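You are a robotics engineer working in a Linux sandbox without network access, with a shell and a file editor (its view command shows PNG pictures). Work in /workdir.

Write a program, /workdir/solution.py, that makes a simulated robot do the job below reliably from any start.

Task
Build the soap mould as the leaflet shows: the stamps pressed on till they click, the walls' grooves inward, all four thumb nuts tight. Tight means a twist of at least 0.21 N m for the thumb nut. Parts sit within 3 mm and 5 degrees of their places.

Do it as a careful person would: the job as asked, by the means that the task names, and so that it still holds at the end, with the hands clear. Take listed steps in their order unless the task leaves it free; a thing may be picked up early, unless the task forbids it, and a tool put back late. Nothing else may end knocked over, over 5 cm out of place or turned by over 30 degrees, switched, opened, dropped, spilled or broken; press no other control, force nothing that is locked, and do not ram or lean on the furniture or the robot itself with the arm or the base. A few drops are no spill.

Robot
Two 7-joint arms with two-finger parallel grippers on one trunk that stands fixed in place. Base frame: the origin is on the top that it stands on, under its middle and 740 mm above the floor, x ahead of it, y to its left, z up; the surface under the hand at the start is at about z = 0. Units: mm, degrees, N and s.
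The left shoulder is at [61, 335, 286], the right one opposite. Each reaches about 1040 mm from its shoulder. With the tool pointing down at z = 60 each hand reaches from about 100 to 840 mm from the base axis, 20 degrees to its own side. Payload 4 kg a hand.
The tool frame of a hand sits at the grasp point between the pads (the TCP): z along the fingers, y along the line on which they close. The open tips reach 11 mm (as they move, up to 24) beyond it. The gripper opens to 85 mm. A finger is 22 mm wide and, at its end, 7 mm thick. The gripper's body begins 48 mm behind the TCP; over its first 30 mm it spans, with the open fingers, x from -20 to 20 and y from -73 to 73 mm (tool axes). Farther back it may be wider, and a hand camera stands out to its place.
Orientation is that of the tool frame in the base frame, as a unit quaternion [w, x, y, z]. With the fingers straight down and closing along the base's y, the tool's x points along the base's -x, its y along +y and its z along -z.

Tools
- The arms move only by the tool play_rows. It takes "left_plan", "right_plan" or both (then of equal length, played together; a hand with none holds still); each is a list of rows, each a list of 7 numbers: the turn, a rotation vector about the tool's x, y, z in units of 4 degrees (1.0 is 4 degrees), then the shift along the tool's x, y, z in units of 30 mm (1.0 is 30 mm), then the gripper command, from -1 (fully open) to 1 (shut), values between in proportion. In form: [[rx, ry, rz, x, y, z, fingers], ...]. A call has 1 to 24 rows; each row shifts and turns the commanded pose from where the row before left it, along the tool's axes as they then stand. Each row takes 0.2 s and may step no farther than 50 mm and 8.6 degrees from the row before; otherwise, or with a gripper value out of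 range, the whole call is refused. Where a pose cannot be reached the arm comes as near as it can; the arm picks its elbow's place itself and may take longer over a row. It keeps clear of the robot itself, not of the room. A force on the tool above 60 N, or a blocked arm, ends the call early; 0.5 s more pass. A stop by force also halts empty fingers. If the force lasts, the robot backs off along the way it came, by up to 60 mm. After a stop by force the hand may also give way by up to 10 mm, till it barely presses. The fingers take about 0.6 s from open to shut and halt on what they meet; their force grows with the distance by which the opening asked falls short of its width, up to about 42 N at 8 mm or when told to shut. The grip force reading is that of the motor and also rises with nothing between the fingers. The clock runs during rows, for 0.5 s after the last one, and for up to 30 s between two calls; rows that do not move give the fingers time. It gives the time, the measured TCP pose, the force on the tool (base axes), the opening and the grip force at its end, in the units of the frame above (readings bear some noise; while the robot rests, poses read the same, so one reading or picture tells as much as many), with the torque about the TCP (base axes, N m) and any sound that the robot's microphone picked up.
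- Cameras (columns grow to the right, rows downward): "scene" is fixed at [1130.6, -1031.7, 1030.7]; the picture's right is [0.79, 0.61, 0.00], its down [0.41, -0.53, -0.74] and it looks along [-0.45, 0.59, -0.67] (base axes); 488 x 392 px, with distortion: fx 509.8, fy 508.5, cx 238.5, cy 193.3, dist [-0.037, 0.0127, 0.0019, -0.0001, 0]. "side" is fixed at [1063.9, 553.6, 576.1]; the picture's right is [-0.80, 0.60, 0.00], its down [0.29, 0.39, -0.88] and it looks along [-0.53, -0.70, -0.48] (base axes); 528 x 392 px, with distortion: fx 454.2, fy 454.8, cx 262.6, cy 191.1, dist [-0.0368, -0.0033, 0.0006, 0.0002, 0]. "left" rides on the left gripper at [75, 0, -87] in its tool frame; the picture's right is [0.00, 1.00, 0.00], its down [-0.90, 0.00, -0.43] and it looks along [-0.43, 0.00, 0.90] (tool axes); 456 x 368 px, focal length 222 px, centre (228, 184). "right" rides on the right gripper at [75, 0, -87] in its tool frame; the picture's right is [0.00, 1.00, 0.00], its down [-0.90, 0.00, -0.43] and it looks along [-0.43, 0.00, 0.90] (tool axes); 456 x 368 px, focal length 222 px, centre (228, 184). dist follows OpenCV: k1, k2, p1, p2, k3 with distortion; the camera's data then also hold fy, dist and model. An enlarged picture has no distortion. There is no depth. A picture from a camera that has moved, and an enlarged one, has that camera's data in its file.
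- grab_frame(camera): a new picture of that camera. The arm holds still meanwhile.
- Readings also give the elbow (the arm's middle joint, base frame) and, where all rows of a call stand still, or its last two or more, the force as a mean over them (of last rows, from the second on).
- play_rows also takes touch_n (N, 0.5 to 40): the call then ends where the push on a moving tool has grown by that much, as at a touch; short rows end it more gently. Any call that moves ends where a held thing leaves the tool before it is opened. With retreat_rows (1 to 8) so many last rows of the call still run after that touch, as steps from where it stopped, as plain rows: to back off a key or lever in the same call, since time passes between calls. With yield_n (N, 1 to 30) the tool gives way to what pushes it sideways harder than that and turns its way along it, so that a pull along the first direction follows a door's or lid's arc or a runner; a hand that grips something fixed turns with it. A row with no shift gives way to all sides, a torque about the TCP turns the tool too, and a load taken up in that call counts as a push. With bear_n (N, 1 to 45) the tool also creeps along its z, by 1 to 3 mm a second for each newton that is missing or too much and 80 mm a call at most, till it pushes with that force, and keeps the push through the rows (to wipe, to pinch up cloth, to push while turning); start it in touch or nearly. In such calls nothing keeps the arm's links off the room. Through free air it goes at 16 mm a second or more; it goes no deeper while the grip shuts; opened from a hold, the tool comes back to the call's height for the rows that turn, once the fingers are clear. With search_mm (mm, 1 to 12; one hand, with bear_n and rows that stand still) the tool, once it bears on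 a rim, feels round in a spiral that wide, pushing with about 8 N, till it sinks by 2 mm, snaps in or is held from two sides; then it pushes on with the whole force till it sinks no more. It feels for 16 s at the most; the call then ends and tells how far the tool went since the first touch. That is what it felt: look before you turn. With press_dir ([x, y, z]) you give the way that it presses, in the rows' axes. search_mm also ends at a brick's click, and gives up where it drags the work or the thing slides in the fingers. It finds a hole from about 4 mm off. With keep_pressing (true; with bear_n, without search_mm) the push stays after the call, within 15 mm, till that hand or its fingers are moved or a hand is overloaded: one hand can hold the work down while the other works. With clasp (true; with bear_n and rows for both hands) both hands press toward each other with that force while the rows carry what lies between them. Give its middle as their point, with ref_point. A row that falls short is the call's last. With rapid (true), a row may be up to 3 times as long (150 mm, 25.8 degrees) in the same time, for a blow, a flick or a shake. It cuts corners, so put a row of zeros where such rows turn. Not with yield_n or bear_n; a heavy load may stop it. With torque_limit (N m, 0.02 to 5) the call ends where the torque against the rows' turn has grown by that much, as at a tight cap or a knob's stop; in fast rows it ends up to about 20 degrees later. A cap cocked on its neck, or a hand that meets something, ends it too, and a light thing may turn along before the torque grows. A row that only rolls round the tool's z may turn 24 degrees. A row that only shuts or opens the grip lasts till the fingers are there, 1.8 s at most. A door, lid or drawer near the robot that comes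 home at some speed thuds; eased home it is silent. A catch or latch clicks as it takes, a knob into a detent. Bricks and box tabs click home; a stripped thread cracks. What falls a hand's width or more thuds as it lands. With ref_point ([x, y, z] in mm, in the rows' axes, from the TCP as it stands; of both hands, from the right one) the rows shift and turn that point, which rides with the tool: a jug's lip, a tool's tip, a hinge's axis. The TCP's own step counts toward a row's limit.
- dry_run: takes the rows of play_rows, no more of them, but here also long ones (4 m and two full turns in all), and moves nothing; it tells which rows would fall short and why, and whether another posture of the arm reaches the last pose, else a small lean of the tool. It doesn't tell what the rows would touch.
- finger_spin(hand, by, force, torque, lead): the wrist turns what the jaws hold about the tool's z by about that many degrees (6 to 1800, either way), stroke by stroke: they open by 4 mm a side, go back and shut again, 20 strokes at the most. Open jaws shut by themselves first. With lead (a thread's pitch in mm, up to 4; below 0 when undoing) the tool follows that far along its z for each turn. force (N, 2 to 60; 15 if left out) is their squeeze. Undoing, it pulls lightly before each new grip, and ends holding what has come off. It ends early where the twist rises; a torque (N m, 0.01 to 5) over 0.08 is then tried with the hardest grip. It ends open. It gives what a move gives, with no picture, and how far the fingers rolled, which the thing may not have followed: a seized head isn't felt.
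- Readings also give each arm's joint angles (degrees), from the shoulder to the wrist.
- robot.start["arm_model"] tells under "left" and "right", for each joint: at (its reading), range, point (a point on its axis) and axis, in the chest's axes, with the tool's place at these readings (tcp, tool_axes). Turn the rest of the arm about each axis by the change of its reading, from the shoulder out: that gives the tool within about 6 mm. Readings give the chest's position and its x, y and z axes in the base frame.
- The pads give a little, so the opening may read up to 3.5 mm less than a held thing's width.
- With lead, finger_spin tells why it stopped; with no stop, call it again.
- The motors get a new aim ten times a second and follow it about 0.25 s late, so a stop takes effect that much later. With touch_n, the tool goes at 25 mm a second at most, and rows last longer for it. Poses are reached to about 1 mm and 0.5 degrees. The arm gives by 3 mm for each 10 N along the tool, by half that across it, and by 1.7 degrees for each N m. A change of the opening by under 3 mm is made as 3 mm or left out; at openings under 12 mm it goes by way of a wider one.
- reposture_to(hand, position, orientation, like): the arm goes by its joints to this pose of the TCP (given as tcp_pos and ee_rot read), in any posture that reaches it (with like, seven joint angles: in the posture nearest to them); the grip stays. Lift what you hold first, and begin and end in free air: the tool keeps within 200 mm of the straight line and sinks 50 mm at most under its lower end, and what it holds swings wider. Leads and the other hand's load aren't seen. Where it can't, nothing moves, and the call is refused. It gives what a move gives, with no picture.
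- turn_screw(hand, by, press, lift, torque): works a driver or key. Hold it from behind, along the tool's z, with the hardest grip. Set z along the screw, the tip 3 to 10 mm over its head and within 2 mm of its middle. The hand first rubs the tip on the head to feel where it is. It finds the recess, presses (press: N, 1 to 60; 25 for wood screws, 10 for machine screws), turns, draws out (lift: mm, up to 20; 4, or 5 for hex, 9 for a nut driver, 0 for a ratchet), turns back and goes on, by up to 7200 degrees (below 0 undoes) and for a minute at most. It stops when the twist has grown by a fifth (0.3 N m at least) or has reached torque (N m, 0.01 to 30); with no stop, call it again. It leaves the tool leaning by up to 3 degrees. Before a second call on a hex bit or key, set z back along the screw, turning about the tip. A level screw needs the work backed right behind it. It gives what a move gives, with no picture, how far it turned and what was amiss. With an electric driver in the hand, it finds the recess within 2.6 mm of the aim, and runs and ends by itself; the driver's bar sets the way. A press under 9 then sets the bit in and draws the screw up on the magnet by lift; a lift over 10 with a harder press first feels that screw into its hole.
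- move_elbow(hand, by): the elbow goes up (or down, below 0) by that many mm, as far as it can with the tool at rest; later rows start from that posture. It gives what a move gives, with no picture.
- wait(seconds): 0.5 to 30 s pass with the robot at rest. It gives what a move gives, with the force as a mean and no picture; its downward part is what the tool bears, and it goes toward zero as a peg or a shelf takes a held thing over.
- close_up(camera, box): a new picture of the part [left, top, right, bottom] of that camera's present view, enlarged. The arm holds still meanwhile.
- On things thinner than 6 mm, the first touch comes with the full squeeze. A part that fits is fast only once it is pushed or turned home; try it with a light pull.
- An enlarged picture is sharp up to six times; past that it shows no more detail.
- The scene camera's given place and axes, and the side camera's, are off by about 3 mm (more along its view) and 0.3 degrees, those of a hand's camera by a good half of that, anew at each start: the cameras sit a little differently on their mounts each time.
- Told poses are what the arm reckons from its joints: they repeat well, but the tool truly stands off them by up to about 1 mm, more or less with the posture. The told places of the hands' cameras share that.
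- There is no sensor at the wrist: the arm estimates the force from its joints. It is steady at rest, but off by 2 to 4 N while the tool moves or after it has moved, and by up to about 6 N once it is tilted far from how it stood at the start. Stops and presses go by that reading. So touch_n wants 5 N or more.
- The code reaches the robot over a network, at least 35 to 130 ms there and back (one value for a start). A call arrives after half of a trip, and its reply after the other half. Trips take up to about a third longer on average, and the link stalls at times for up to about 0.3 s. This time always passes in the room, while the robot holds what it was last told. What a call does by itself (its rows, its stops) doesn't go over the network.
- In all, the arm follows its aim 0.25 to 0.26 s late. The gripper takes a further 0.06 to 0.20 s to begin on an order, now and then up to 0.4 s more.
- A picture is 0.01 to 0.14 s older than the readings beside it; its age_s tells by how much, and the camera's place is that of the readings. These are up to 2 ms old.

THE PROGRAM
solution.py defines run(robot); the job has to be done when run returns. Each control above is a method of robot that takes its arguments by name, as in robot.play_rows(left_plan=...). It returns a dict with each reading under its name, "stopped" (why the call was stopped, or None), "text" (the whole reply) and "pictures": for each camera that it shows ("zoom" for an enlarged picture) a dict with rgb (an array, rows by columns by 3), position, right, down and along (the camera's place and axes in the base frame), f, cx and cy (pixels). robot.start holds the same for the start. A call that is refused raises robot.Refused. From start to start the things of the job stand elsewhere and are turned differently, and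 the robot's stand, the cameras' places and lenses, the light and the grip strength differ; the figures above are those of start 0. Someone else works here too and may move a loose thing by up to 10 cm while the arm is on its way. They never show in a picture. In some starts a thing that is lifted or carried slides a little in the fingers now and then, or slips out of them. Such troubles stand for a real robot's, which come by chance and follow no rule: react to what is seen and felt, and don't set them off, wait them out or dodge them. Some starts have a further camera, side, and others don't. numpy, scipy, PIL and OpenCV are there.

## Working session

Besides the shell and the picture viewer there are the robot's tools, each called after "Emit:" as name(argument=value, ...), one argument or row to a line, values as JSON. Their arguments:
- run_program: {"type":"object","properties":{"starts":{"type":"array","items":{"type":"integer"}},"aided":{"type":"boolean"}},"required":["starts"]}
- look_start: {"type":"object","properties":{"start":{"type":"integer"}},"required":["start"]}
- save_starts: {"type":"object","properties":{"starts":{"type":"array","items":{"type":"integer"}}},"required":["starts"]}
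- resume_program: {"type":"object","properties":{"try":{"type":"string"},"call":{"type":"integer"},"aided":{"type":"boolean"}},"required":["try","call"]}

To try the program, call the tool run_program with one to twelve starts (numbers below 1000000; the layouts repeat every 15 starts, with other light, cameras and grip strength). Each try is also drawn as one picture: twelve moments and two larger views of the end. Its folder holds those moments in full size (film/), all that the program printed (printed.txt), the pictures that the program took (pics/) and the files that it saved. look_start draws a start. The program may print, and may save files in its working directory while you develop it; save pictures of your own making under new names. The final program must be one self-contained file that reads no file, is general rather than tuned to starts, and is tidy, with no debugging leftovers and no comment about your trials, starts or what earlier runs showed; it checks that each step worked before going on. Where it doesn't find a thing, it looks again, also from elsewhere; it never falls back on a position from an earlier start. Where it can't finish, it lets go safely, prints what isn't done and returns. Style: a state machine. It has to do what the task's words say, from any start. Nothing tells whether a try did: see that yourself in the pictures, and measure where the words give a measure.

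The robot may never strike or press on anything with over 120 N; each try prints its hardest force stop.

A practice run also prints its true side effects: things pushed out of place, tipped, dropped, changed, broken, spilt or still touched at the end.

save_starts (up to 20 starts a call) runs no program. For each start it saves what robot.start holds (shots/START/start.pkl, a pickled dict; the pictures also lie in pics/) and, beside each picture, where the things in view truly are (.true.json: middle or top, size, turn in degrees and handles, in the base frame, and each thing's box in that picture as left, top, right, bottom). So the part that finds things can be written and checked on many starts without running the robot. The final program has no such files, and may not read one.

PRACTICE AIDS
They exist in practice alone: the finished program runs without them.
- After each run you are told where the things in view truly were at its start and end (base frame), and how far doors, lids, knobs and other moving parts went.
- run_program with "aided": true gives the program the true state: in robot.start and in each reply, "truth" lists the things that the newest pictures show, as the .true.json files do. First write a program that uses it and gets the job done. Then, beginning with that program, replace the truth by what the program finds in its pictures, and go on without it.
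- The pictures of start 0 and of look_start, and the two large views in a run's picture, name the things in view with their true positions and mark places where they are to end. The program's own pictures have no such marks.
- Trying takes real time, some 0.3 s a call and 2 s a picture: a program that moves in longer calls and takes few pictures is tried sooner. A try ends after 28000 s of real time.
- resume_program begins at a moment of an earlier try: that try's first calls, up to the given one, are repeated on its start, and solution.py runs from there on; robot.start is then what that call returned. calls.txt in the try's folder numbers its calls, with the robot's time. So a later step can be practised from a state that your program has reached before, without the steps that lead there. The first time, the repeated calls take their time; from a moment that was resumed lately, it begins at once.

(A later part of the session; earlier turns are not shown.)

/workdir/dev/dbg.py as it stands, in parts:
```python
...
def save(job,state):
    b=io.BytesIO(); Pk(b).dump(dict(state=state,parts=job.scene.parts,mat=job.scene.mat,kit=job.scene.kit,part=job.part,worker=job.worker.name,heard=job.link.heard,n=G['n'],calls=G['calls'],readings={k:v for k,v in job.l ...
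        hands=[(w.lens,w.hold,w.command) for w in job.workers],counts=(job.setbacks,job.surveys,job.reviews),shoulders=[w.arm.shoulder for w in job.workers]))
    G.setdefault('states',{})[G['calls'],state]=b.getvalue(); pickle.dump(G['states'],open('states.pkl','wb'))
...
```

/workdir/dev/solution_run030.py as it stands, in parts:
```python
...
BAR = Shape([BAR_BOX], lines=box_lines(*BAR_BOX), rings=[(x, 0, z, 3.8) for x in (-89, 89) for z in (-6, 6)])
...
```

View /workdir/v/end030.png

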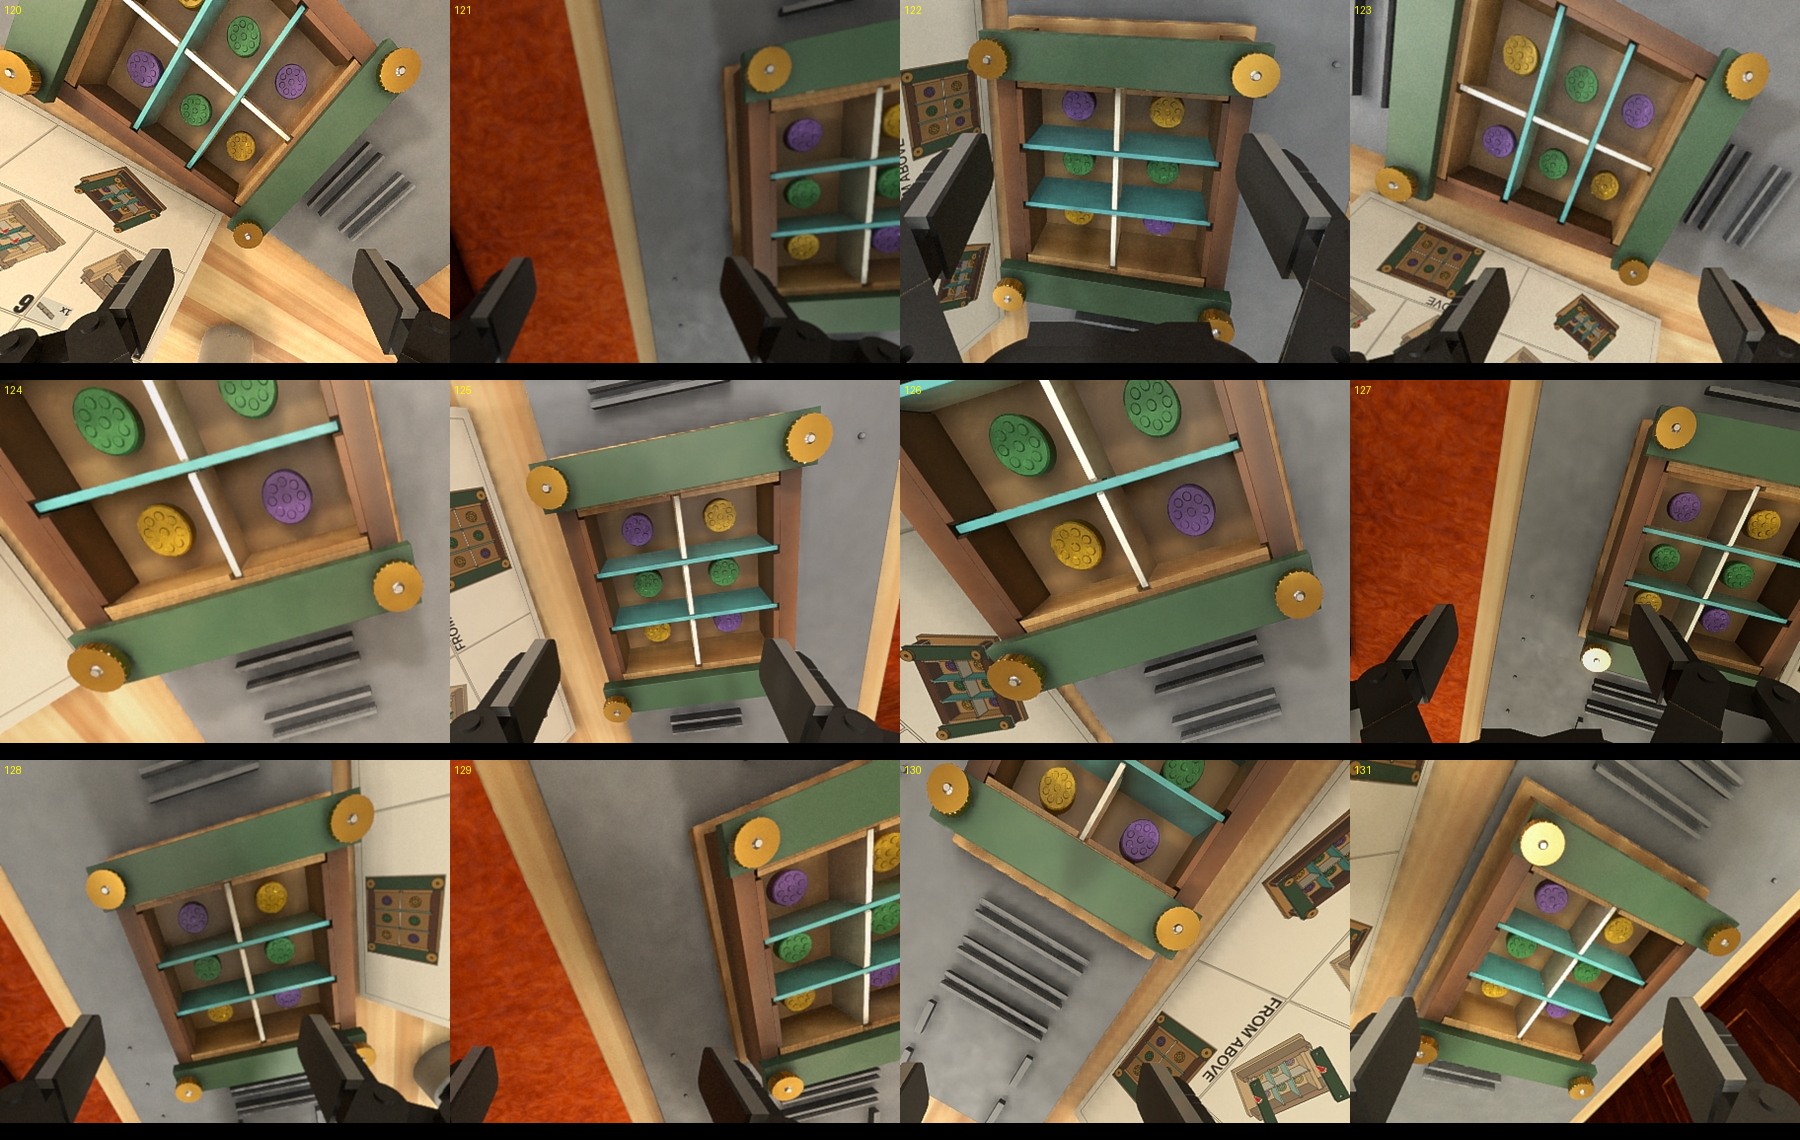

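```bash
cd /workdir && cat > dev/measure.py <<'E'
"""rows: start; base x y turn; then LW SW LW SW LD CD BAR CD BAR (x y turn); then lav mint honey honey mint lav (x y)"""
import sys, numpy as np
N=['LW','SW','LW','SW','LD','CD','BAR','CD','BAR']
S={'LW':(86.5,0),'SW':(0,88),'LD':(0,0),'CD':(0,28),'BAR':(0,108)}
ST={'lav':[(-39,56),(39,-56)],'mint':[(39,0),(-39,0)],'honey':[(-39,-56),(39,56)]}
for l in sys.stdin:
    v=np.array(l.split(),float)
    if not len(v): continue
    b,a=v[1:3],np.radians(v[3]-90); R=np.array([[np.cos(a),np.sin(a)],[-np.sin(a),np.cos(a)]]); out=[]; ang=[]
    for n,(x,y,t) in zip(N,v[4:31].reshape(-1,3)):
        p=R@((x,y)-b); out.append((np.linalg.norm(p-np.sign(p)*S[n]),n)); d=t-v[3]
        if n=='LW': e=(d-(0 if p[0]>0 else 180)+180)%360-180
        elif n=='SW': e=(d-(90 if p[1]>0 else -90)+180)%360-180
        elif n=='LD': e=(d+90)%180-90
        else: e=d%180-90
        ang.append(abs(e))
    for n,p in zip(['lav','mint','honey','honey','mint','lav'],v[31:].reshape(-1,2)):
        out.append((np.linalg.norm(R@(p-b)-np.array(ST[n]),axis=1).min(),n))
    print(int(v[0]),'worst offset %.1f %s'%max(out),'worst turn',max(ang))
E
python3 dev/measure.py <<'E'
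120 434 -136 81 349 -122 -99 448 -48 171 520 -149 81 421 -222 -9 435 -135 -99 439 -107 171 418 -242 171 430 -163 171 451 -29 171 464 -197 396 -130 387 -185 482 -87 473 -142 405 -75
121 494 34 100 409 19 -80 509 -53 10 579 49 100 478 121 -170 494 34 100 490 61 10 476 141 10 499 7 10 512 -72 -170 542 -15 532 41 522 96 465 -28 455 27 446 82
122 486 7 89 573 6 89 488 94 180 400 7 -91 486 -81 -1 486 7 89 487 35 179 488 115 179 486 -21 180 485 -101 179 525 -49 525 7 526 63 447 -48 447 8 448 64
123 484 -17 96 570 -8 96 493 -105 6 397 -26 -84 473 70 -174 484 -17 -84 486 -45 -174 472 90 -173 481 11 -174 495 -124 -174 528 -69 445 -21 451 -77 516 43 522 -13 439 34
124 483 -48 103 567 -28 103 504 -134 13 400 -68 -77 463 38 -166 483 -49 -77 489 -75 -167 509 -153 13 477 -21 13 458 58 13 534 -93 521 -39 458 -111 508 16 445 -57 432 -3
125 470 17 84 384 25 -95 478 104 175 555 8 84 461 -71 -5 470 16 84 473 45 174 480 124 175 467 -11 174 459 -91 174 436 76 509 13 514 69 426 -35 431 21 503 -43
126 485 -39 105 568 -17 105 461 46 -165 401 -62 -75 507 -124 15 484 -39 -75 477 -12 15 457 65 15 492 -67 15 512 -143 15 537 -83 522 -29 508 25 461 -103 447 -49 433 5
127 448 -33 78 363 -15 -102 429 -119 -12 533 -51 78 466 53 168 448 -33 78 443 -61 168 471 73 168 454 -6 169 426 -139 168 421 30 410 -25 498 14 399 -80 486 -41 475 -96
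128 371 -6 135 432 54 135 434 -68 45 310 -67 -45 309 56 -136 371 -6 -45 351 14 -135 295 71 45 391 -26 -135 447 -83 45 438 -19 343 -34 382 -73 359 61 398 21 303 6
129 416 -36 141 362 -104 -39 348 19 -129 471 31 141 484 -93 51 416 -38 -39 438 -55 -129 332 31 -129 394 -20 -129 501 -104 51 348 -31 391 -67 397 29 435 -102 441 -6 484 -42
130 433 -36 76 517 -56 76 454 50 166 349 -15 -104 411 -121 -14 433 -35 76 425 -62 166 459 69 166 440 -9 166 408 -141 166 409 27 396 -27 485 9 382 -81 471 -46 458 -100
131 458 -17 105 542 5 105 480 -102 14 374 -39 -75 436 68 -165 458 -17 -75 465 -44 -165 431 88 14 451 10 15 486 -121 -165 509 -61 495 -7 481 47 434 -80 420 -26 406 28
E
cmp solution.py dev/solution_run030.py && echo same
```

```text
120 worst offset 1.5 CD worst turn 0.0
121 worst offset 1.0 CD worst turn 0.0
122 worst offset 1.6 LW worst turn 1.0
123 worst offset 1.9 SW worst turn 1.0
124 worst offset 1.7 BAR worst turn 1.0
125 worst offset 1.4 BAR worst turn 1.0
126 worst offset 1.2 SW worst turn 0.0
127 worst offset 1.0 CD worst turn 1.0
128 worst offset 1.2 LW worst turn 1.0
129 worst offset 2.0 LD worst turn 0.0
130 worst offset 1.7 CD worst turn 0.0
131 worst offset 1.4 honey worst turn 1.0
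same
```

Emit:
run_program(
  starts=[132,133,134,135,136,137,138,139,140,147,148,149],
)

```text
start 132: the program ran to its end; ended at 2446 s after 995 calls; force stops 0; side effects: none; picture: runs/031_start132/film.png
truly, at the start (base frame, mm): soap mould base middle [469.0, -34.0, 60.0], turned 89.0 degrees; long mould wall middle [477.0, -392.0, 37.0], turned 179.0 degrees; short mould wall middle [693.0, -244.0, 23.0], turned -87.0 degrees; long mould wall middle [468.0, -344.0, 37.0], turned -2.0 degrees; short mould wall middle [466.0, -210.0, 37.0], turned 179.0 degrees; long divider middle [475.0, 136.0, 35.0], turned 179.0 degrees; cross divider middle [476.0, 176.0, 35.0], turned 179.0 degrees; clamp bar middle [478.0, 266.0, 30.0], turned 179.0 degrees; cross divider middle [477.0, 216.0, 35.0], turned 179.0 degrees; clamp bar middle [480.0, 330.0, 30.0], turned 179.0 degrees; lavender soap stamp middle [501.0, -434.0, 14.0], turned -111.0 degrees; mint soap stamp middle [532.0, -270.0, 20.0], turned 154.0 degrees; honey soap stamp middle [694.0, -105.0, 14.0], turned 48.0 degrees; honey soap stamp middle [701.0, 142.0, 13.0], turned 101.0 degrees; mint soap stamp middle [640.0, 26.0, 20.0], turned 108.0 degrees; lavender soap stamp middle [657.0, -391.0, 20.0], turned 74.0 degrees
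truly, at the end (base frame, mm): soap mould base middle [470.0, -34.0, 60.0], turned 89.0 degrees; long mould wall middle [384.0, -32.0, 54.0], turned -92.0 degrees; short mould wall middle [472.0, 54.0, 55.0], turned 179.0 degrees; long mould wall middle [557.0, -37.0, 54.0], turned 88.0 degrees; short mould wall middle [468.0, -122.0, 55.0], turned -2.0 degrees; long divider middle [471.0, -35.0, 53.0], turned -91.0 degrees; cross divider middle [472.0, -7.0, 53.0], turned 178.0 degrees; clamp bar middle [474.0, 74.0, 83.0], turned 179.0 degrees; cross divider middle [471.0, -63.0, 53.0], turned -2.0 degrees; clamp bar middle [468.0, -142.0, 83.0], turned 179.0 degrees; lavender soap stamp middle [508.0, -91.0, 38.0], turned -107.0 degrees; mint soap stamp middle [509.0, -35.0, 38.0], turned -170.0 degrees; honey soap stamp middle [511.0, 21.0, 38.0], turned 163.0 degrees; honey soap stamp middle [430.0, -89.0, 38.0], turned 89.0 degrees; mint soap stamp middle [431.0, -33.0, 38.0], turned 135.0 degrees; lavender soap stamp middle [433.0, 23.0, 38.0], turned 108.0 degrees
Setback: the honey stamp left the fingers.
Setback: the long divider left the fingers.
The mould is built.

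start 133: the program ran to its end; ended at 2217 s after 918 calls; force stops 0; side effects: none; picture: runs/031_start133/film.png
truly, at the start (base frame, mm): soap mould base middle [472.0, 55.0, 60.0], turned 84.0 degrees; long mould wall middle [470.0, -389.0, 11.0], turned 173.0 degrees; short mould wall middle [452.0, -176.0, 37.0], turned 174.0 degrees; long mould wall middle [460.0, -241.0, 37.0], turned 174.0 degrees; short mould wall middle [457.0, -121.0, 37.0], turned 174.0 degrees; long divider middle [491.0, 224.0, 35.0], turned 174.0 degrees; cross divider middle [495.0, 263.0, 35.0], turned 174.0 degrees; clamp bar middle [504.0, 353.0, 30.0], turned 174.0 degrees; cross divider middle [499.0, 303.0, 35.0], turned 174.0 degrees; clamp bar middle [510.0, 417.0, 30.0], turned 174.0 degrees; lavender soap stamp middle [680.0, -231.0, 6.0], turned -111.0 degrees; mint soap stamp middle [633.0, -63.0, 20.0], turned -43.0 degrees; honey soap stamp middle [667.0, -337.0, 6.0], turned 110.0 degrees; honey soap stamp middle [744.0, 228.0, 6.0], turned -109.0 degrees; mint soap stamp middle [572.0, -210.0, 20.0], turned 68.0 degrees; lavender soap stamp middle [608.0, -151.0, 20.0], turned -101.0 degrees
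truly, at the end (base frame, mm): soap mould base middle [475.0, 56.0, 60.0], turned 85.0 degrees; long mould wall middle [561.0, 48.0, 54.0], turned 85.0 degrees; short mould wall middle [483.0, 144.0, 55.0], turned 175.0 degrees; long mould wall middle [389.0, 65.0, 54.0], turned -95.0 degrees; short mould wall middle [467.0, -32.0, 55.0], turned -6.0 degrees; long divider middle [475.0, 56.0, 53.0], turned 85.0 degrees; cross divider middle [472.0, 28.0, 53.0], turned 175.0 degrees; clamp bar middle [485.0, 163.0, 83.0], turned 174.0 degrees; cross divider middle [478.0, 84.0, 53.0], turned 174.0 degrees; clamp bar middle [464.0, -52.0, 83.0], turned 175.0 degrees; lavender soap stamp middle [508.0, -3.0, 38.0], turned -43.0 degrees; mint soap stamp middle [436.0, 60.0, 38.0], turned -8.0 degrees; honey soap stamp middle [519.0, 108.0, 38.0], turned 168.0 degrees; honey soap stamp middle [431.0, 4.0, 38.0], turned -54.0 degrees; mint soap stamp middle [514.0, 53.0, 38.0], turned 31.0 degrees; lavender soap stamp middle [441.0, 116.0, 38.0], turned -52.0 degrees
The mould is built.

start 134: the program ran to its end; ended at 2531 s after 1037 calls; force stops 0; side effects: none; picture: runs/031_start134/film.png
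truly, at the start (base frame, mm): soap mould base middle [407.0, -69.0, 60.0], turned 83.0 degrees; long mould wall middle [360.0, -453.0, 37.0], turned 176.0 degrees; short mould wall middle [380.0, -299.0, 37.0], turned 173.0 degrees; long mould wall middle [387.0, -364.0, 37.0], turned 173.0 degrees; short mould wall middle [387.0, -244.0, 37.0], turned 173.0 degrees; long divider middle [431.0, 99.0, 35.0], turned 173.0 degrees; cross divider middle [436.0, 139.0, 35.0], turned 173.0 degrees; clamp bar middle [447.0, 228.0, 30.0], turned 173.0 degrees; cross divider middle [441.0, 179.0, 35.0], turned 173.0 degrees; clamp bar middle [455.0, 292.0, 30.0], turned 173.0 degrees; lavender soap stamp middle [400.0, -411.0, 20.0], turned -4.0 degrees; mint soap stamp middle [611.0, -309.0, 6.0], turned -124.0 degrees; honey soap stamp middle [611.0, -179.0, 20.0], turned 51.0 degrees; honey soap stamp middle [605.0, -60.0, 20.0], turned 34.0 degrees; mint soap stamp middle [587.0, -428.0, 15.0], turned -164.0 degrees; lavender soap stamp middle [505.0, -307.0, 20.0], turned 55.0 degrees
truly, at the end (base frame, mm): soap mould base middle [409.0, -67.0, 60.0], turned 83.0 degrees; long mould wall middle [495.0, -78.0, 54.0], turned 83.0 degrees; short mould wall middle [398.0, -155.0, 55.0], turned -7.0 degrees; long mould wall middle [323.0, -56.0, 54.0], turned -97.0 degrees; short mould wall middle [420.0, 20.0, 55.0], turned 173.0 degrees; long divider middle [409.0, -67.0, 53.0], turned 83.0 degrees; cross divider middle [405.0, -96.0, 53.0], turned -7.0 degrees; clamp bar middle [395.0, -175.0, 83.0], turned 173.0 degrees; cross divider middle [413.0, -39.0, 53.0], turned 172.0 degrees; clamp bar middle [423.0, 40.0, 83.0], turned 173.0 degrees; lavender soap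 stamp middle [441.0, -128.0, 38.0], turned 155.0 degrees; mint soap stamp middle [370.0, -62.0, 38.0], turned -40.0 degrees; honey soap stamp middle [363.0, -118.0, 38.0], turned 83.0 degrees; honey soap stamp middle [455.0, -17.0, 38.0], turned 89.0 degrees; mint soap stamp middle [448.0, -72.0, 38.0], turned -68.0 degrees; lavender soap stamp middle [378.0, -7.0, 38.0], turned -15.0 degrees
Setback: the long wall left the fingers.
Setback: the clamp bar left the fingers.
Setback: the thumb nut left the fingers.
The mould is built.

start 135: the program ran to its end; ended at 2606 s after 1064 calls; force stops 0; side effects: none; picture: runs/031_start135/film.png
truly, at the start (base frame, mm): soap mould base middle [432.0, -137.0, 60.0], turned 81.0 degrees; long mould wall middle [335.0, -512.0, 37.0], turned 6.0 degrees; short mould wall middle [399.0, -367.0, 37.0], turned 171.0 degrees; long mould wall middle [349.0, -408.0, 37.0], turned -7.0 degrees; short mould wall middle [408.0, -312.0, 37.0], turned 171.0 degrees; long divider middle [460.0, 30.0, 35.0], turned 171.0 degrees; cross divider middle [466.0, 70.0, 35.0], turned 171.0 degrees; clamp bar middle [479.0, 159.0, 30.0], turned 171.0 degrees; cross divider middle [472.0, 109.0, 35.0], turned 171.0 degrees; clamp bar middle [489.0, 222.0, 30.0], turned 171.0 degrees; lavender soap stamp middle [502.0, -554.0, 13.0], turned 168.0 degrees; mint soap stamp middle [665.0, -99.0, 15.0], turned -166.0 degrees; honey soap stamp middle [641.0, -267.0, 15.0], turned -93.0 degrees; honey soap stamp middle [591.0, 52.0, 20.0], turned 46.0 degrees; mint soap stamp middle [632.0, -333.0, 14.0], turned -111.0 degrees; lavender soap stamp middle [573.0, -543.0, 20.0], turned 53.0 degrees
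truly, at the end (base frame, mm): soap mould base middle [433.0, -137.0, 60.0], turned 81.0 degrees; long mould wall middle [347.0, -124.0, 54.0], turned -99.0 degrees; short mould wall middle [446.0, -50.0, 55.0], turned 171.0 degrees; long mould wall middle [518.0, -150.0, 54.0], turned 81.0 degrees; short mould wall middle [419.0, -224.0, 55.0], turned -9.0 degrees; long divider middle [433.0, -137.0, 53.0], turned 81.0 degrees; cross divider middle [428.0, -165.0, 53.0], turned 171.0 degrees; clamp bar middle [450.0, -31.0, 83.0], turned -9.0 degrees; cross divider middle [438.0, -110.0, 53.0], turned -9.0 degrees; clamp bar middle [416.0, -244.0, 83.0], turned 171.0 degrees; lavender soap stamp middle [463.0, -199.0, 38.0], turned 135.0 degrees; mint soap stamp middle [394.0, -131.0, 38.0], turned -39.0 degrees; honey soap stamp middle [386.0, -187.0, 38.0], turned -79.0 degrees; honey soap stamp middle [480.0, -88.0, 38.0], turned 81.0 degrees; mint soap stamp middle [471.0, -143.0, 38.0], turned -9.0 degrees; lavender soap stamp middle [403.0, -76.0, 38.0], turned 144.0 degrees
Setback: the long divider left the fingers.
Setback: the thumb nut left the fingers.
The mould is built.

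start 136: the program ran to its end; ended at 2346 s after 928 calls; force stops 0; side effects: none; picture: runs/031_start136/film.png
truly, at the start (base frame, mm): soap mould base middle [492.0, 32.0, 60.0], turned 100.0 degrees; long mould wall middle [610.0, -403.0, 11.0], turned -171.0 degrees; short mould wall middle [556.0, -250.0, 37.0], turned -172.0 degrees; long mould wall middle [637.0, -286.0, 37.0], turned 12.0 degrees; short mould wall middle [525.0, -141.0, 37.0], turned -170.0 degrees; long divider middle [465.0, 200.0, 35.0], turned -170.0 degrees; cross divider middle [458.0, 239.0, 35.0], turned -170.0 degrees; clamp bar middle [442.0, 328.0, 30.0], turned -170.0 degrees; cross divider middle [451.0, 279.0, 35.0], turned -170.0 degrees; clamp bar middle [431.0, 391.0, 30.0], turned -170.0 degrees; lavender soap stamp middle [649.0, -140.0, 20.0], turned 104.0 degrees; mint soap stamp middle [707.0, -133.0, 20.0], turned 100.0 degrees; honey soap stamp middle [639.0, -2.0, 20.0], turned 100.0 degrees; honey soap stamp middle [715.0, 9.0, 20.0], turned -168.0 degrees; mint soap stamp middle [714.0, -73.0, 20.0], turned -19.0 degrees; lavender soap stamp middle [696.0, -212.0, 20.0], turned 17.0 degrees
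truly, at the end (base frame, mm): soap mould base middle [494.0, 33.0, 60.0], turned 100.0 degrees; long mould wall middle [409.0, 18.0, 54.0], turned -80.0 degrees; short mould wall middle [509.0, -54.0, 55.0], turned 10.0 degrees; long mould wall middle [580.0, 48.0, 54.0], turned 100.0 degrees; short mould wall middle [479.0, 120.0, 55.0], turned -170.0 degrees; long divider middle [494.0, 33.0, 53.0], turned -80.0 degrees; cross divider middle [490.0, 61.0, 53.0], turned 10.0 degrees; clamp bar middle [475.0, 139.0, 83.0], turned -170.0 degrees; cross divider middle [499.0, 5.0, 53.0], turned 10.0 degrees; clamp bar middle [513.0, -74.0, 83.0], turned -170.0 degrees; lavender soap stamp middle [446.0, 82.0, 38.0], turned 38.0 degrees; mint soap stamp middle [533.0, 40.0, 38.0], turned 101.0 degrees; honey soap stamp middle [523.0, 95.0, 38.0], turned 131.0 degrees; honey soap stamp middle [466.0, -29.0, 38.0], turned -155.0 degrees; mint soap stamp middle [456.0, 27.0, 38.0], turned -100.0 degrees; lavender soap stamp middle [542.0, -15.0, 38.0], turned 91.0 degrees
Setback: the thumb nut left the fingers.
The mould is built.

start 137: the program ran to its end; ended at 2440 s after 997 calls; force stops 0; side effects: none; picture: runs/031_start137/film.png
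truly, at the start (base frame, mm): soap mould base middle [485.0, 6.0, 60.0], turned 89.0 degrees; long mould wall middle [499.0, -404.0, 33.0], turned -20.0 degrees; short mould wall middle [484.0, -226.0, 37.0], turned 179.0 degrees; long mould wall middle [506.0, -293.0, 37.0], turned -2.0 degrees; short mould wall middle [485.0, -170.0, 37.0], turned 179.0 degrees; long divider middle [489.0, 176.0, 35.0], turned 179.0 degrees; cross divider middle [490.0, 216.0, 35.0], turned 179.0 degrees; clamp bar middle [491.0, 306.0, 30.0], turned 179.0 degrees; cross divider middle [490.0, 256.0, 35.0], turned 179.0 degrees; clamp bar middle [491.0, 370.0, 30.0], turned 179.0 degrees; lavender soap stamp middle [632.0, -120.0, 20.0], turned 56.0 degrees; mint soap stamp middle [689.0, -305.0, 20.0], turned -176.0 degrees; honey soap stamp middle [696.0, -85.0, 20.0], turned 170.0 degrees; honey soap stamp middle [667.0, -1.0, 20.0], turned 89.0 degrees; mint soap stamp middle [677.0, -244.0, 20.0], turned -162.0 degrees; lavender soap stamp middle [614.0, -178.0, 20.0], turned -157.0 degrees
truly, at the end (base frame, mm): soap mould base middle [487.0, 8.0, 60.0], turned 89.0 degrees; long mould wall middle [401.0, 9.0, 54.0], turned -91.0 degrees; short mould wall middle [488.0, 97.0, 55.0], turned 179.0 degrees; long mould wall middle [574.0, 8.0, 54.0], turned 89.0 degrees; short mould wall middle [486.0, -80.0, 55.0], turned -1.0 degrees; long divider middle [487.0, 8.0, 53.0], turned -91.0 degrees; cross divider middle [486.0, -20.0, 53.0], turned 179.0 degrees; clamp bar middle [488.0, 116.0, 83.0], turned 179.0 degrees; cross divider middle [488.0, 36.0, 53.0], turned 179.0 degrees; clamp bar middle [487.0, -99.0, 83.0], turned 179.0 degrees; lavender soap stamp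 middle [525.0, -48.0, 38.0], turned 118.0 degrees; mint soap stamp middle [526.0, 8.0, 38.0], turned -169.0 degrees; honey soap stamp middle [447.0, -47.0, 38.0], turned -164.0 degrees; honey soap stamp middle [527.0, 64.0, 38.0], turned 134.0 degrees; mint soap stamp middle [448.0, 9.0, 38.0], turned -46.0 degrees; lavender soap stamp middle [449.0, 65.0, 38.0], turned -33.0 degrees
Setback: the clamp bar left the fingers.
Setback: the thumb nut left the fingers.
The mould is built.

start 138: the program ran to its end; ended at 2201 s after 878 calls; force stops 0; side effects: none; picture: runs/031_start138/film.png
truly, at the start (base frame, mm): soap mould base middle [483.0, -17.0, 60.0], turned 96.0 degrees; long mould wall middle [475.0, -425.0, 34.0], turned -20.0 degrees; short mould wall middle [509.0, -248.0, 37.0], turned -174.0 degrees; long mould wall middle [423.0, -293.0, 37.0], turned -171.0 degrees; short mould wall middle [503.0, -192.0, 37.0], turned -174.0 degrees; long divider middle [467.0, 152.0, 35.0], turned -174.0 degrees; cross divider middle [463.0, 192.0, 35.0], turned -174.0 degrees; clamp bar middle [454.0, 281.0, 30.0], turned -174.0 degrees; cross divider middle [459.0, 232.0, 35.0], turned -174.0 degrees; clamp bar middle [447.0, 345.0, 30.0], turned -174.0 degrees; lavender soap stamp middle [724.0, -334.0, 20.0], turned 9.0 degrees; mint soap stamp middle [612.0, 96.0, 20.0], turned 29.0 degrees; honey soap stamp middle [674.0, 48.0, 20.0], turned 83.0 degrees; honey soap stamp middle [661.0, -51.0, 20.0], turned -93.0 degrees; mint soap stamp middle [645.0, -156.0, 20.0], turned 16.0 degrees; lavender soap stamp middle [605.0, -302.0, 20.0], turned 119.0 degrees
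truly, at the end (base frame, mm): soap mould base middle [483.0, -18.0, 60.0], turned 96.0 degrees; long mould wall middle [569.0, -9.0, 54.0], turned 96.0 degrees; short mould wall middle [492.0, -105.0, 55.0], turned 6.0 degrees; long mould wall middle [397.0, -28.0, 54.0], turned -84.0 degrees; short mould wall middle [473.0, 70.0, 55.0], turned -174.0 degrees; long divider middle [482.0, -18.0, 53.0], turned -84.0 degrees; cross divider middle [485.0, -46.0, 53.0], turned -174.0 degrees; clamp bar middle [471.0, 89.0, 83.0], turned 6.0 degrees; cross divider middle [480.0, 9.0, 53.0], turned 6.0 degrees; clamp bar middle [494.0, -126.0, 83.0], turned -174.0 degrees; lavender soap stamp middle [528.0, -69.0, 38.0], turned 43.0 degrees; mint soap stamp middle [444.0, -22.0, 38.0], turned 3.0 degrees; honey soap stamp middle [450.0, -78.0, 38.0], turned 126.0 degrees; honey soap stamp middle [516.0, 42.0, 38.0], turned -168.0 degrees; mint soap stamp middle [522.0, -14.0, 38.0], turned 86.0 degrees; lavender soap stamp middle [438.0, 34.0, 38.0], turned -71.0 degrees
The mould is built.

start 139: the program ran to its end; ended at 2293 s after 923 calls; force stops 0; side effects: none; picture: runs/031_start139/film.png
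truly, at the start (base frame, mm): soap mould base middle [481.0, -49.0, 60.0], turned 104.0 degrees; long mould wall middle [615.0, -402.0, 37.0], turned 12.0 degrees; short mould wall middle [537.0, -274.0, 37.0], turned -166.0 degrees; long mould wall middle [567.0, -332.0, 37.0], turned -166.0 degrees; short mould wall middle [524.0, -219.0, 37.0], turned -166.0 degrees; long divider middle [443.0, 117.0, 35.0], turned -166.0 degrees; cross divider middle [433.0, 156.0, 35.0], turned -166.0 degrees; clamp bar middle [412.0, 243.0, 30.0], turned -166.0 degrees; cross divider middle [424.0, 195.0, 35.0], turned -166.0 degrees; clamp bar middle [397.0, 305.0, 30.0], turned -166.0 degrees; lavender soap stamp middle [676.0, -163.0, 20.0], turned -76.0 degrees; mint soap stamp middle [742.0, -170.0, 15.0], turned 104.0 degrees; honey soap stamp middle [645.0, -94.0, 20.0], turned -82.0 degrees; honey soap stamp middle [656.0, 8.0, 20.0], turned 100.0 degrees; mint soap stamp middle [699.0, -203.0, 20.0], turned -161.0 degrees; lavender soap stamp middle [720.0, -264.0, 20.0], turned 104.0 degrees
truly, at the end (base frame, mm): soap mould base middle [482.0, -48.0, 60.0], turned 104.0 degrees; long mould wall middle [566.0, -27.0, 54.0], turned 104.0 degrees; short mould wall middle [503.0, -133.0, 55.0], turned 14.0 degrees; long mould wall middle [398.0, -69.0, 54.0], turned -76.0 degrees; short mould wall middle [462.0, 38.0, 55.0], turned -166.0 degrees; long divider middle [482.0, -48.0, 53.0], turned 104.0 degrees; cross divider middle [475.0, -20.0, 53.0], turned 14.0 degrees; clamp bar middle [507.0, -152.0, 83.0], turned 14.0 degrees; cross divider middle [489.0, -75.0, 53.0], turned -166.0 degrees; clamp bar middle [456.0, 57.0, 83.0], turned 14.0 degrees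; lavender soap stamp middle [534.0, -93.0, 38.0], turned -129.0 degrees; mint soap stamp middle [520.0, -39.0, 38.0], turned -166.0 degrees; honey soap stamp middle [458.0, -112.0, 38.0], turned 176.0 degrees; honey soap stamp middle [507.0, 16.0, 38.0], turned -154.0 degrees; mint soap stamp middle [445.0, -57.0, 38.0], turned -133.0 degrees; lavender soap stamp middle [431.0, -3.0, 38.0], turned 108.0 degrees
The mould is built.

start 140: the program ran to its end; ended at 2241 s after 923 calls; force stops 0; side effects: none; picture: runs/031_start140/film.png
truly, at the start (base frame, mm): soap mould base middle [469.0, 17.0, 60.0], turned 85.0 degrees; long mould wall middle [377.0, -363.0, 37.0], turned 8.0 degrees; short mould wall middle [398.0, -233.0, 37.0], turned 177.0 degrees; long mould wall middle [458.0, -279.0, 37.0], turned 175.0 degrees; short mould wall middle [454.0, -159.0, 37.0], turned 175.0 degrees; long divider middle [487.0, 186.0, 35.0], turned 175.0 degrees; cross divider middle [491.0, 226.0, 35.0], turned 175.0 degrees; clamp bar middle [500.0, 315.0, 30.0], turned 175.0 degrees; cross divider middle [495.0, 265.0, 35.0], turned 175.0 degrees; clamp bar middle [506.0, 379.0, 30.0], turned 175.0 degrees; lavender soap stamp middle [629.0, -402.0, 13.0], turned -61.0 degrees; mint soap stamp middle [625.0, -171.0, 20.0], turned -173.0 degrees; honey soap stamp middle [700.0, 79.0, 15.0], turned -128.0 degrees; honey soap stamp middle [719.0, 220.0, 13.0], turned -46.0 degrees; mint soap stamp middle [681.0, -282.0, 6.0], turned -20.0 degrees; lavender soap stamp middle [681.0, -138.0, 14.0], turned -132.0 degrees
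truly, at the end (base frame, mm): soap mould base middle [471.0, 16.0, 60.0], turned 85.0 degrees; long mould wall middle [556.0, 8.0, 54.0], turned 84.0 degrees; short mould wall middle [479.0, 104.0, 55.0], turned 175.0 degrees; long mould wall middle [384.0, 24.0, 54.0], turned -96.0 degrees; short mould wall middle [462.0, -72.0, 55.0], turned -6.0 degrees; long divider middle [471.0, 16.0, 53.0], turned -96.0 degrees; cross divider middle [469.0, -12.0, 53.0], turned 174.0 degrees; clamp bar middle [482.0, 123.0, 83.0], turned 174.0 degrees; cross divider middle [474.0, 44.0, 53.0], turned 174.0 degrees; clamp bar middle [461.0, -91.0, 83.0], turned 174.0 degrees; lavender soap stamp middle [437.0, 76.0, 38.0], turned 99.0 degrees; mint soap stamp middle [509.0, 13.0, 38.0], turned -173.0 degrees; honey soap stamp middle [515.0, 68.0, 38.0], turned -65.0 degrees; honey soap stamp middle [426.0, -36.0, 38.0], turned -148.0 degrees; mint soap stamp middle [432.0, 20.0, 38.0], turned 52.0 degrees; lavender soap stamp middle [504.0, -43.0, 38.0], turned -126.0 degrees
The mould is built.

start 147: the program ran to its end; ended at 2267 s after 901 calls; force stops 0; side effects: none; picture: runs/031_start147/film.png
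truly, at the start (base frame, mm): soap mould base middle [469.0, -34.0, 60.0], turned 89.0 degrees; long mould wall middle [477.0, -392.0, 37.0], turned 179.0 degrees; short mould wall middle [693.0, -244.0, 23.0], turned -87.0 degrees; long mould wall middle [468.0, -344.0, 37.0], turned -2.0 degrees; short mould wall middle [466.0, -210.0, 37.0], turned 179.0 degrees; long divider middle [475.0, 136.0, 35.0], turned 179.0 degrees; cross divider middle [476.0, 176.0, 35.0], turned 179.0 degrees; clamp bar middle [478.0, 266.0, 30.0], turned 179.0 degrees; cross divider middle [477.0, 216.0, 35.0], turned 179.0 degrees; clamp bar middle [480.0, 330.0, 30.0], turned 179.0 degrees; lavender soap stamp middle [501.0, -434.0, 14.0], turned -111.0 degrees; mint soap stamp middle [532.0, -270.0, 20.0], turned 154.0 degrees; honey soap stamp middle [694.0, -105.0, 14.0], turned 48.0 degrees; honey soap stamp middle [701.0, 142.0, 13.0], turned 101.0 degrees; mint soap stamp middle [640.0, 26.0, 20.0], turned 108.0 degrees; lavender soap stamp middle [657.0, -391.0, 20.0], turned 74.0 degrees
truly, at the end (base frame, mm): soap mould base middle [470.0, -34.0, 60.0], turned 89.0 degrees; long mould wall middle [384.0, -32.0, 54.0], turned -91.0 degrees; short mould wall middle [473.0, 54.0, 55.0], turned 179.0 degrees; long mould wall middle [556.0, -36.0, 54.0], turned 88.0 degrees; short mould wall middle [468.0, -122.0, 55.0], turned -2.0 degrees; long divider middle [470.0, -34.0, 53.0], turned -91.0 degrees; cross divider middle [470.0, -62.0, 53.0], turned 179.0 degrees; clamp bar middle [473.0, 74.0, 83.0], turned 178.0 degrees; cross divider middle [470.0, -6.0, 53.0], turned 178.0 degrees; clamp bar middle [467.0, -142.0, 83.0], turned 178.0 degrees; lavender soap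 stamp middle [508.0, -90.0, 38.0], turned -122.0 degrees; mint soap stamp middle [509.0, -35.0, 38.0], turned -161.0 degrees; honey soap stamp middle [510.0, 21.0, 38.0], turned 161.0 degrees; honey soap stamp middle [430.0, -89.0, 38.0], turned -3.0 degrees; mint soap stamp middle [431.0, -33.0, 38.0], turned -145.0 degrees; lavender soap stamp middle [432.0, 23.0, 38.0], turned -161.0 degrees
The mould is built.

start 148: the program ran to its end; ended at 2224 s after 932 calls; force stops 0; side effects: none; picture: runs/031_start148/film.png
truly, at the start (base frame, mm): soap mould base middle [472.0, 55.0, 60.0], turned 84.0 degrees; long mould wall middle [470.0, -389.0, 11.0], turned 173.0 degrees; short mould wall middle [452.0, -176.0, 37.0], turned 174.0 degrees; long mould wall middle [460.0, -241.0, 37.0], turned 174.0 degrees; short mould wall middle [457.0, -121.0, 37.0], turned 174.0 degrees; long divider middle [491.0, 224.0, 35.0], turned 174.0 degrees; cross divider middle [495.0, 263.0, 35.0], turned 174.0 degrees; clamp bar middle [504.0, 353.0, 30.0], turned 174.0 degrees; cross divider middle [499.0, 303.0, 35.0], turned 174.0 degrees; clamp bar middle [510.0, 417.0, 30.0], turned 174.0 degrees; lavender soap stamp middle [680.0, -231.0, 6.0], turned -111.0 degrees; mint soap stamp middle [633.0, -63.0, 20.0], turned -43.0 degrees; honey soap stamp middle [667.0, -337.0, 6.0], turned 110.0 degrees; honey soap stamp middle [744.0, 228.0, 6.0], turned -109.0 degrees; mint soap stamp middle [572.0, -210.0, 20.0], turned 68.0 degrees; lavender soap stamp middle [608.0, -151.0, 20.0], turned -101.0 degrees
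truly, at the end (base frame, mm): soap mould base middle [472.0, 56.0, 60.0], turned 84.0 degrees; long mould wall middle [558.0, 47.0, 54.0], turned 84.0 degrees; short mould wall middle [482.0, 144.0, 55.0], turned 174.0 degrees; long mould wall middle [387.0, 66.0, 54.0], turned -96.0 degrees; short mould wall middle [462.0, -31.0, 55.0], turned -6.0 degrees; long divider middle [472.0, 57.0, 53.0], turned 84.0 degrees; cross divider middle [469.0, 28.0, 53.0], turned 174.0 degrees; clamp bar middle [484.0, 163.0, 83.0], turned 174.0 degrees; cross divider middle [476.0, 84.0, 53.0], turned 174.0 degrees; clamp bar middle [461.0, -51.0, 83.0], turned 173.0 degrees; lavender soap stamp middle [505.0, -4.0, 38.0], turned -36.0 degrees; mint soap stamp middle [433.0, 60.0, 38.0], turned -10.0 degrees; honey soap stamp middle [517.0, 108.0, 38.0], turned 168.0 degrees; honey soap stamp middle [428.0, 4.0, 38.0], turned 84.0 degrees; mint soap stamp middle [511.0, 52.0, 38.0], turned -151.0 degrees; lavender soap stamp middle [439.0, 116.0, 38.0], turned -61.0 degrees
The mould is built.

start 149: the program ran to its end; ended at 2196 s after 877 calls; force stops 0; side effects: none; picture: runs/031_start149/film.png
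truly, at the start (base frame, mm): soap mould base middle [407.0, -69.0, 60.0], turned 83.0 degrees; long mould wall middle [360.0, -453.0, 37.0], turned 176.0 degrees; short mould wall middle [380.0, -299.0, 37.0], turned 173.0 degrees; long mould wall middle [387.0, -364.0, 37.0], turned 173.0 degrees; short mould wall middle [387.0, -244.0, 37.0], turned 173.0 degrees; long divider middle [431.0, 99.0, 35.0], turned 173.0 degrees; cross divider middle [436.0, 139.0, 35.0], turned 173.0 degrees; clamp bar middle [447.0, 228.0, 30.0], turned 173.0 degrees; cross divider middle [441.0, 179.0, 35.0], turned 173.0 degrees; clamp bar middle [455.0, 292.0, 30.0], turned 173.0 degrees; lavender soap stamp middle [400.0, -411.0, 20.0], turned -4.0 degrees; mint soap stamp middle [611.0, -309.0, 6.0], turned -124.0 degrees; honey soap stamp middle [611.0, -179.0, 20.0], turned 51.0 degrees; honey soap stamp middle [605.0, -60.0, 20.0], turned 34.0 degrees; mint soap stamp middle [587.0, -428.0, 15.0], turned -164.0 degrees; lavender soap stamp middle [505.0, -307.0, 20.0], turned 55.0 degrees
truly, at the end (base frame, mm): soap mould base middle [408.0, -69.0, 60.0], turned 83.0 degrees; long mould wall middle [323.0, -58.0, 54.0], turned -97.0 degrees; short mould wall middle [397.0, -156.0, 55.0], turned -7.0 degrees; long mould wall middle [493.0, -80.0, 54.0], turned 83.0 degrees; short mould wall middle [418.0, 19.0, 55.0], turned 173.0 degrees; long divider middle [408.0, -69.0, 53.0], turned 83.0 degrees; cross divider middle [404.0, -96.0, 53.0], turned 173.0 degrees; clamp bar middle [394.0, -177.0, 83.0], turned 173.0 degrees; cross divider middle [411.0, -41.0, 53.0], turned 173.0 degrees; clamp bar middle [421.0, 38.0, 83.0], turned 173.0 degrees; lavender soap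 stamp middle [440.0, -129.0, 38.0], turned -7.0 degrees; mint soap stamp middle [369.0, -64.0, 38.0], turned -55.0 degrees; honey soap stamp middle [454.0, -18.0, 38.0], turned -22.0 degrees; honey soap stamp middle [362.0, -119.0, 38.0], turned -39.0 degrees; mint soap stamp middle [447.0, -74.0, 38.0], turned -37.0 degrees; lavender soap stamp middle [376.0, -8.0, 38.0], turned 74.0 degrees
The mould is built.
```

```bash
cd /workdir; python3 dev/measure.py <<'E'
132 470 -34 89 384 -32 -92 472 54 179 557 -37 88 468 -122 -2 471 -35 -91 472 -7 178 474 74 179 471 -63 -2 468 -142 179 508 -91 509 -35 511 21 430 -89 431 -33 433 23
133 475 56 85 561 48 85 483 144 175 389 65 -95 467 -32 -6 475 56 85 472 28 175 485 163 174 478 84 174 464 -52 175 508 -3 436 60 519 108 431 4 514 53 441 116
134 409 -67 83 495 -78 83 398 -155 -7 323 -56 -97 420 20 173 409 -67 83 405 -96 -7 395 -175 173 413 -39 172 423 40 173 441 -128 370 -62 363 -118 455 -17 448 -72 378 -7
135 433 -137 81 347 -124 -99 446 -50 171 518 -150 81 419 -224 -9 433 -137 81 428 -165 171 450 -31 -9 438 -110 -9 416 -244 171 463 -199 394 -131 386 -187 480 -88 471 -143 403 -76
136 494 33 100 409 18 -80 509 -54 10 580 48 100 479 120 -170 494 33 -80 490 61 10 475 139 -170 499 5 10 513 -74 -170 446 82 533 40 523 95 466 -29 456 27 542 -15
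137 487 8 89 401 9 -91 488 97 179 574 8 89 486 -80 -1 487 8 -91 486 -20 179 488 116 179 488 36 179 487 -99 179 525 -48 526 8 447 -47 527 64 448 9 449 65
138 483 -18 96 569 -9 96 492 -105 6 397 -28 -84 473 70 -174 482 -18 -84 485 -46 -174 471 89 6 480 9 6 494 -126 -174 528 -69 444 -22 450 -78 516 42 522 -14 438 34
139 482 -48 104 566 -27 104 503 -133 14 398 -69 -76 462 38 -166 482 -48 104 475 -20 14 507 -152 14 489 -75 -166 456 57 14 534 -93 520 -39 458 -112 507 16 445 -57 431 -3
140 471 16 85 556 8 84 479 104 175 384 24 -96 462 -72 -6 471 16 -96 469 -12 174 482 123 174 474 44 174 461 -91 174 437 76 509 13 515 68 426 -36 432 20 504 -43
147 470 -34 89 384 -32 -91 473 54 179 556 -36 88 468 -122 -2 470 -34 -91 470 -62 179 473 74 178 470 -6 178 467 -142 178 508 -90 509 -35 510 21 430 -89 431 -33 432 23
148 472 56 84 558 47 84 482 144 174 387 66 -96 462 -31 -6 472 57 84 469 28 174 484 163 174 476 84 174 461 -51 173 505 -4 433 60 517 108 428 4 511 52 439 116
149 408 -69 83 323 -58 -97 397 -156 -7 493 -80 83 418 19 173 408 -69 83 404 -96 173 394 -177 173 411 -41 173 421 38 173 440 -129 369 -64 454 -18 362 -119 447 -74 376 -8
E
for s in 132 133 134 135 136 137 138 139 140 147 148 149; do echo -n "$s:$(grep -c finger_spin runs/031_start$s/calls.txt) "; done; echo
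cmp solution.py runs/031_start149/solution.py && cmp solution.py runs/030_start120/solution.py && echo "same file"
grep -nE "open\(|pickle|truth|/workdir|import os|import sys|json|TODO|debug|start [0-9]|run [0-9]" solution.py; grep -n "print(" solution.py
python3 - <<'E'
import glob
from PIL import Image, ImageDraw
ss=[132,133,134,135,136,137,138,139,140,147,148,149]
W,H=450,362
M=Image.new('RGB',(4*W,3*H))
for k,s in enumerate(ss):
    im=Image.open(sorted(glob.glob(f'runs/031_start{s}/film/11_*.png'))[0]).convert('RGB')
    im=im.resize((W,H),Image.LANCZOS)
    M.paste(im,((k%4)*W,(k//4)*H)); ImageDraw.Draw(M).text(((k%4)*W+4,(k//4)*H+4),str(s),fill=(255,255,0))
M.save('v/end031.png')
E
```

```text
132 worst offset 2.1 BAR worst turn 1.0
133 worst offset 1.6 BAR worst turn 1.0
134 worst offset 1.3 CD worst turn 1.0
135 worst offset 0.9 CD worst turn 0.0
136 worst offset 1.0 CD worst turn 0.0
137 worst offset 2.1 BAR worst turn 0.0
138 worst offset 1.0 LD worst turn 0.0
139 worst offset 1.4 SW worst turn 0.0
140 worst offset 1.7 BAR worst turn 1.0
147 worst offset 1.5 SW worst turn 1.0
148 worst offset 1.4 LW worst turn 1.0
149 worst offset 1.2 BAR worst turn 0.0
132:16 133:16 134:16 135:16 136:16 137:16 138:16 139:16 140:16 147:16 148:16 149:16 
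same file
2094:                print(f"Setback: {setback}.")
2579:            print(f"The hands could not be cleared: {setback}.")
2583:                print(f"Not done: {lacking} of {len(kind.seats)}, {kind.name}.")
2585:            print("The mould is built.")
```

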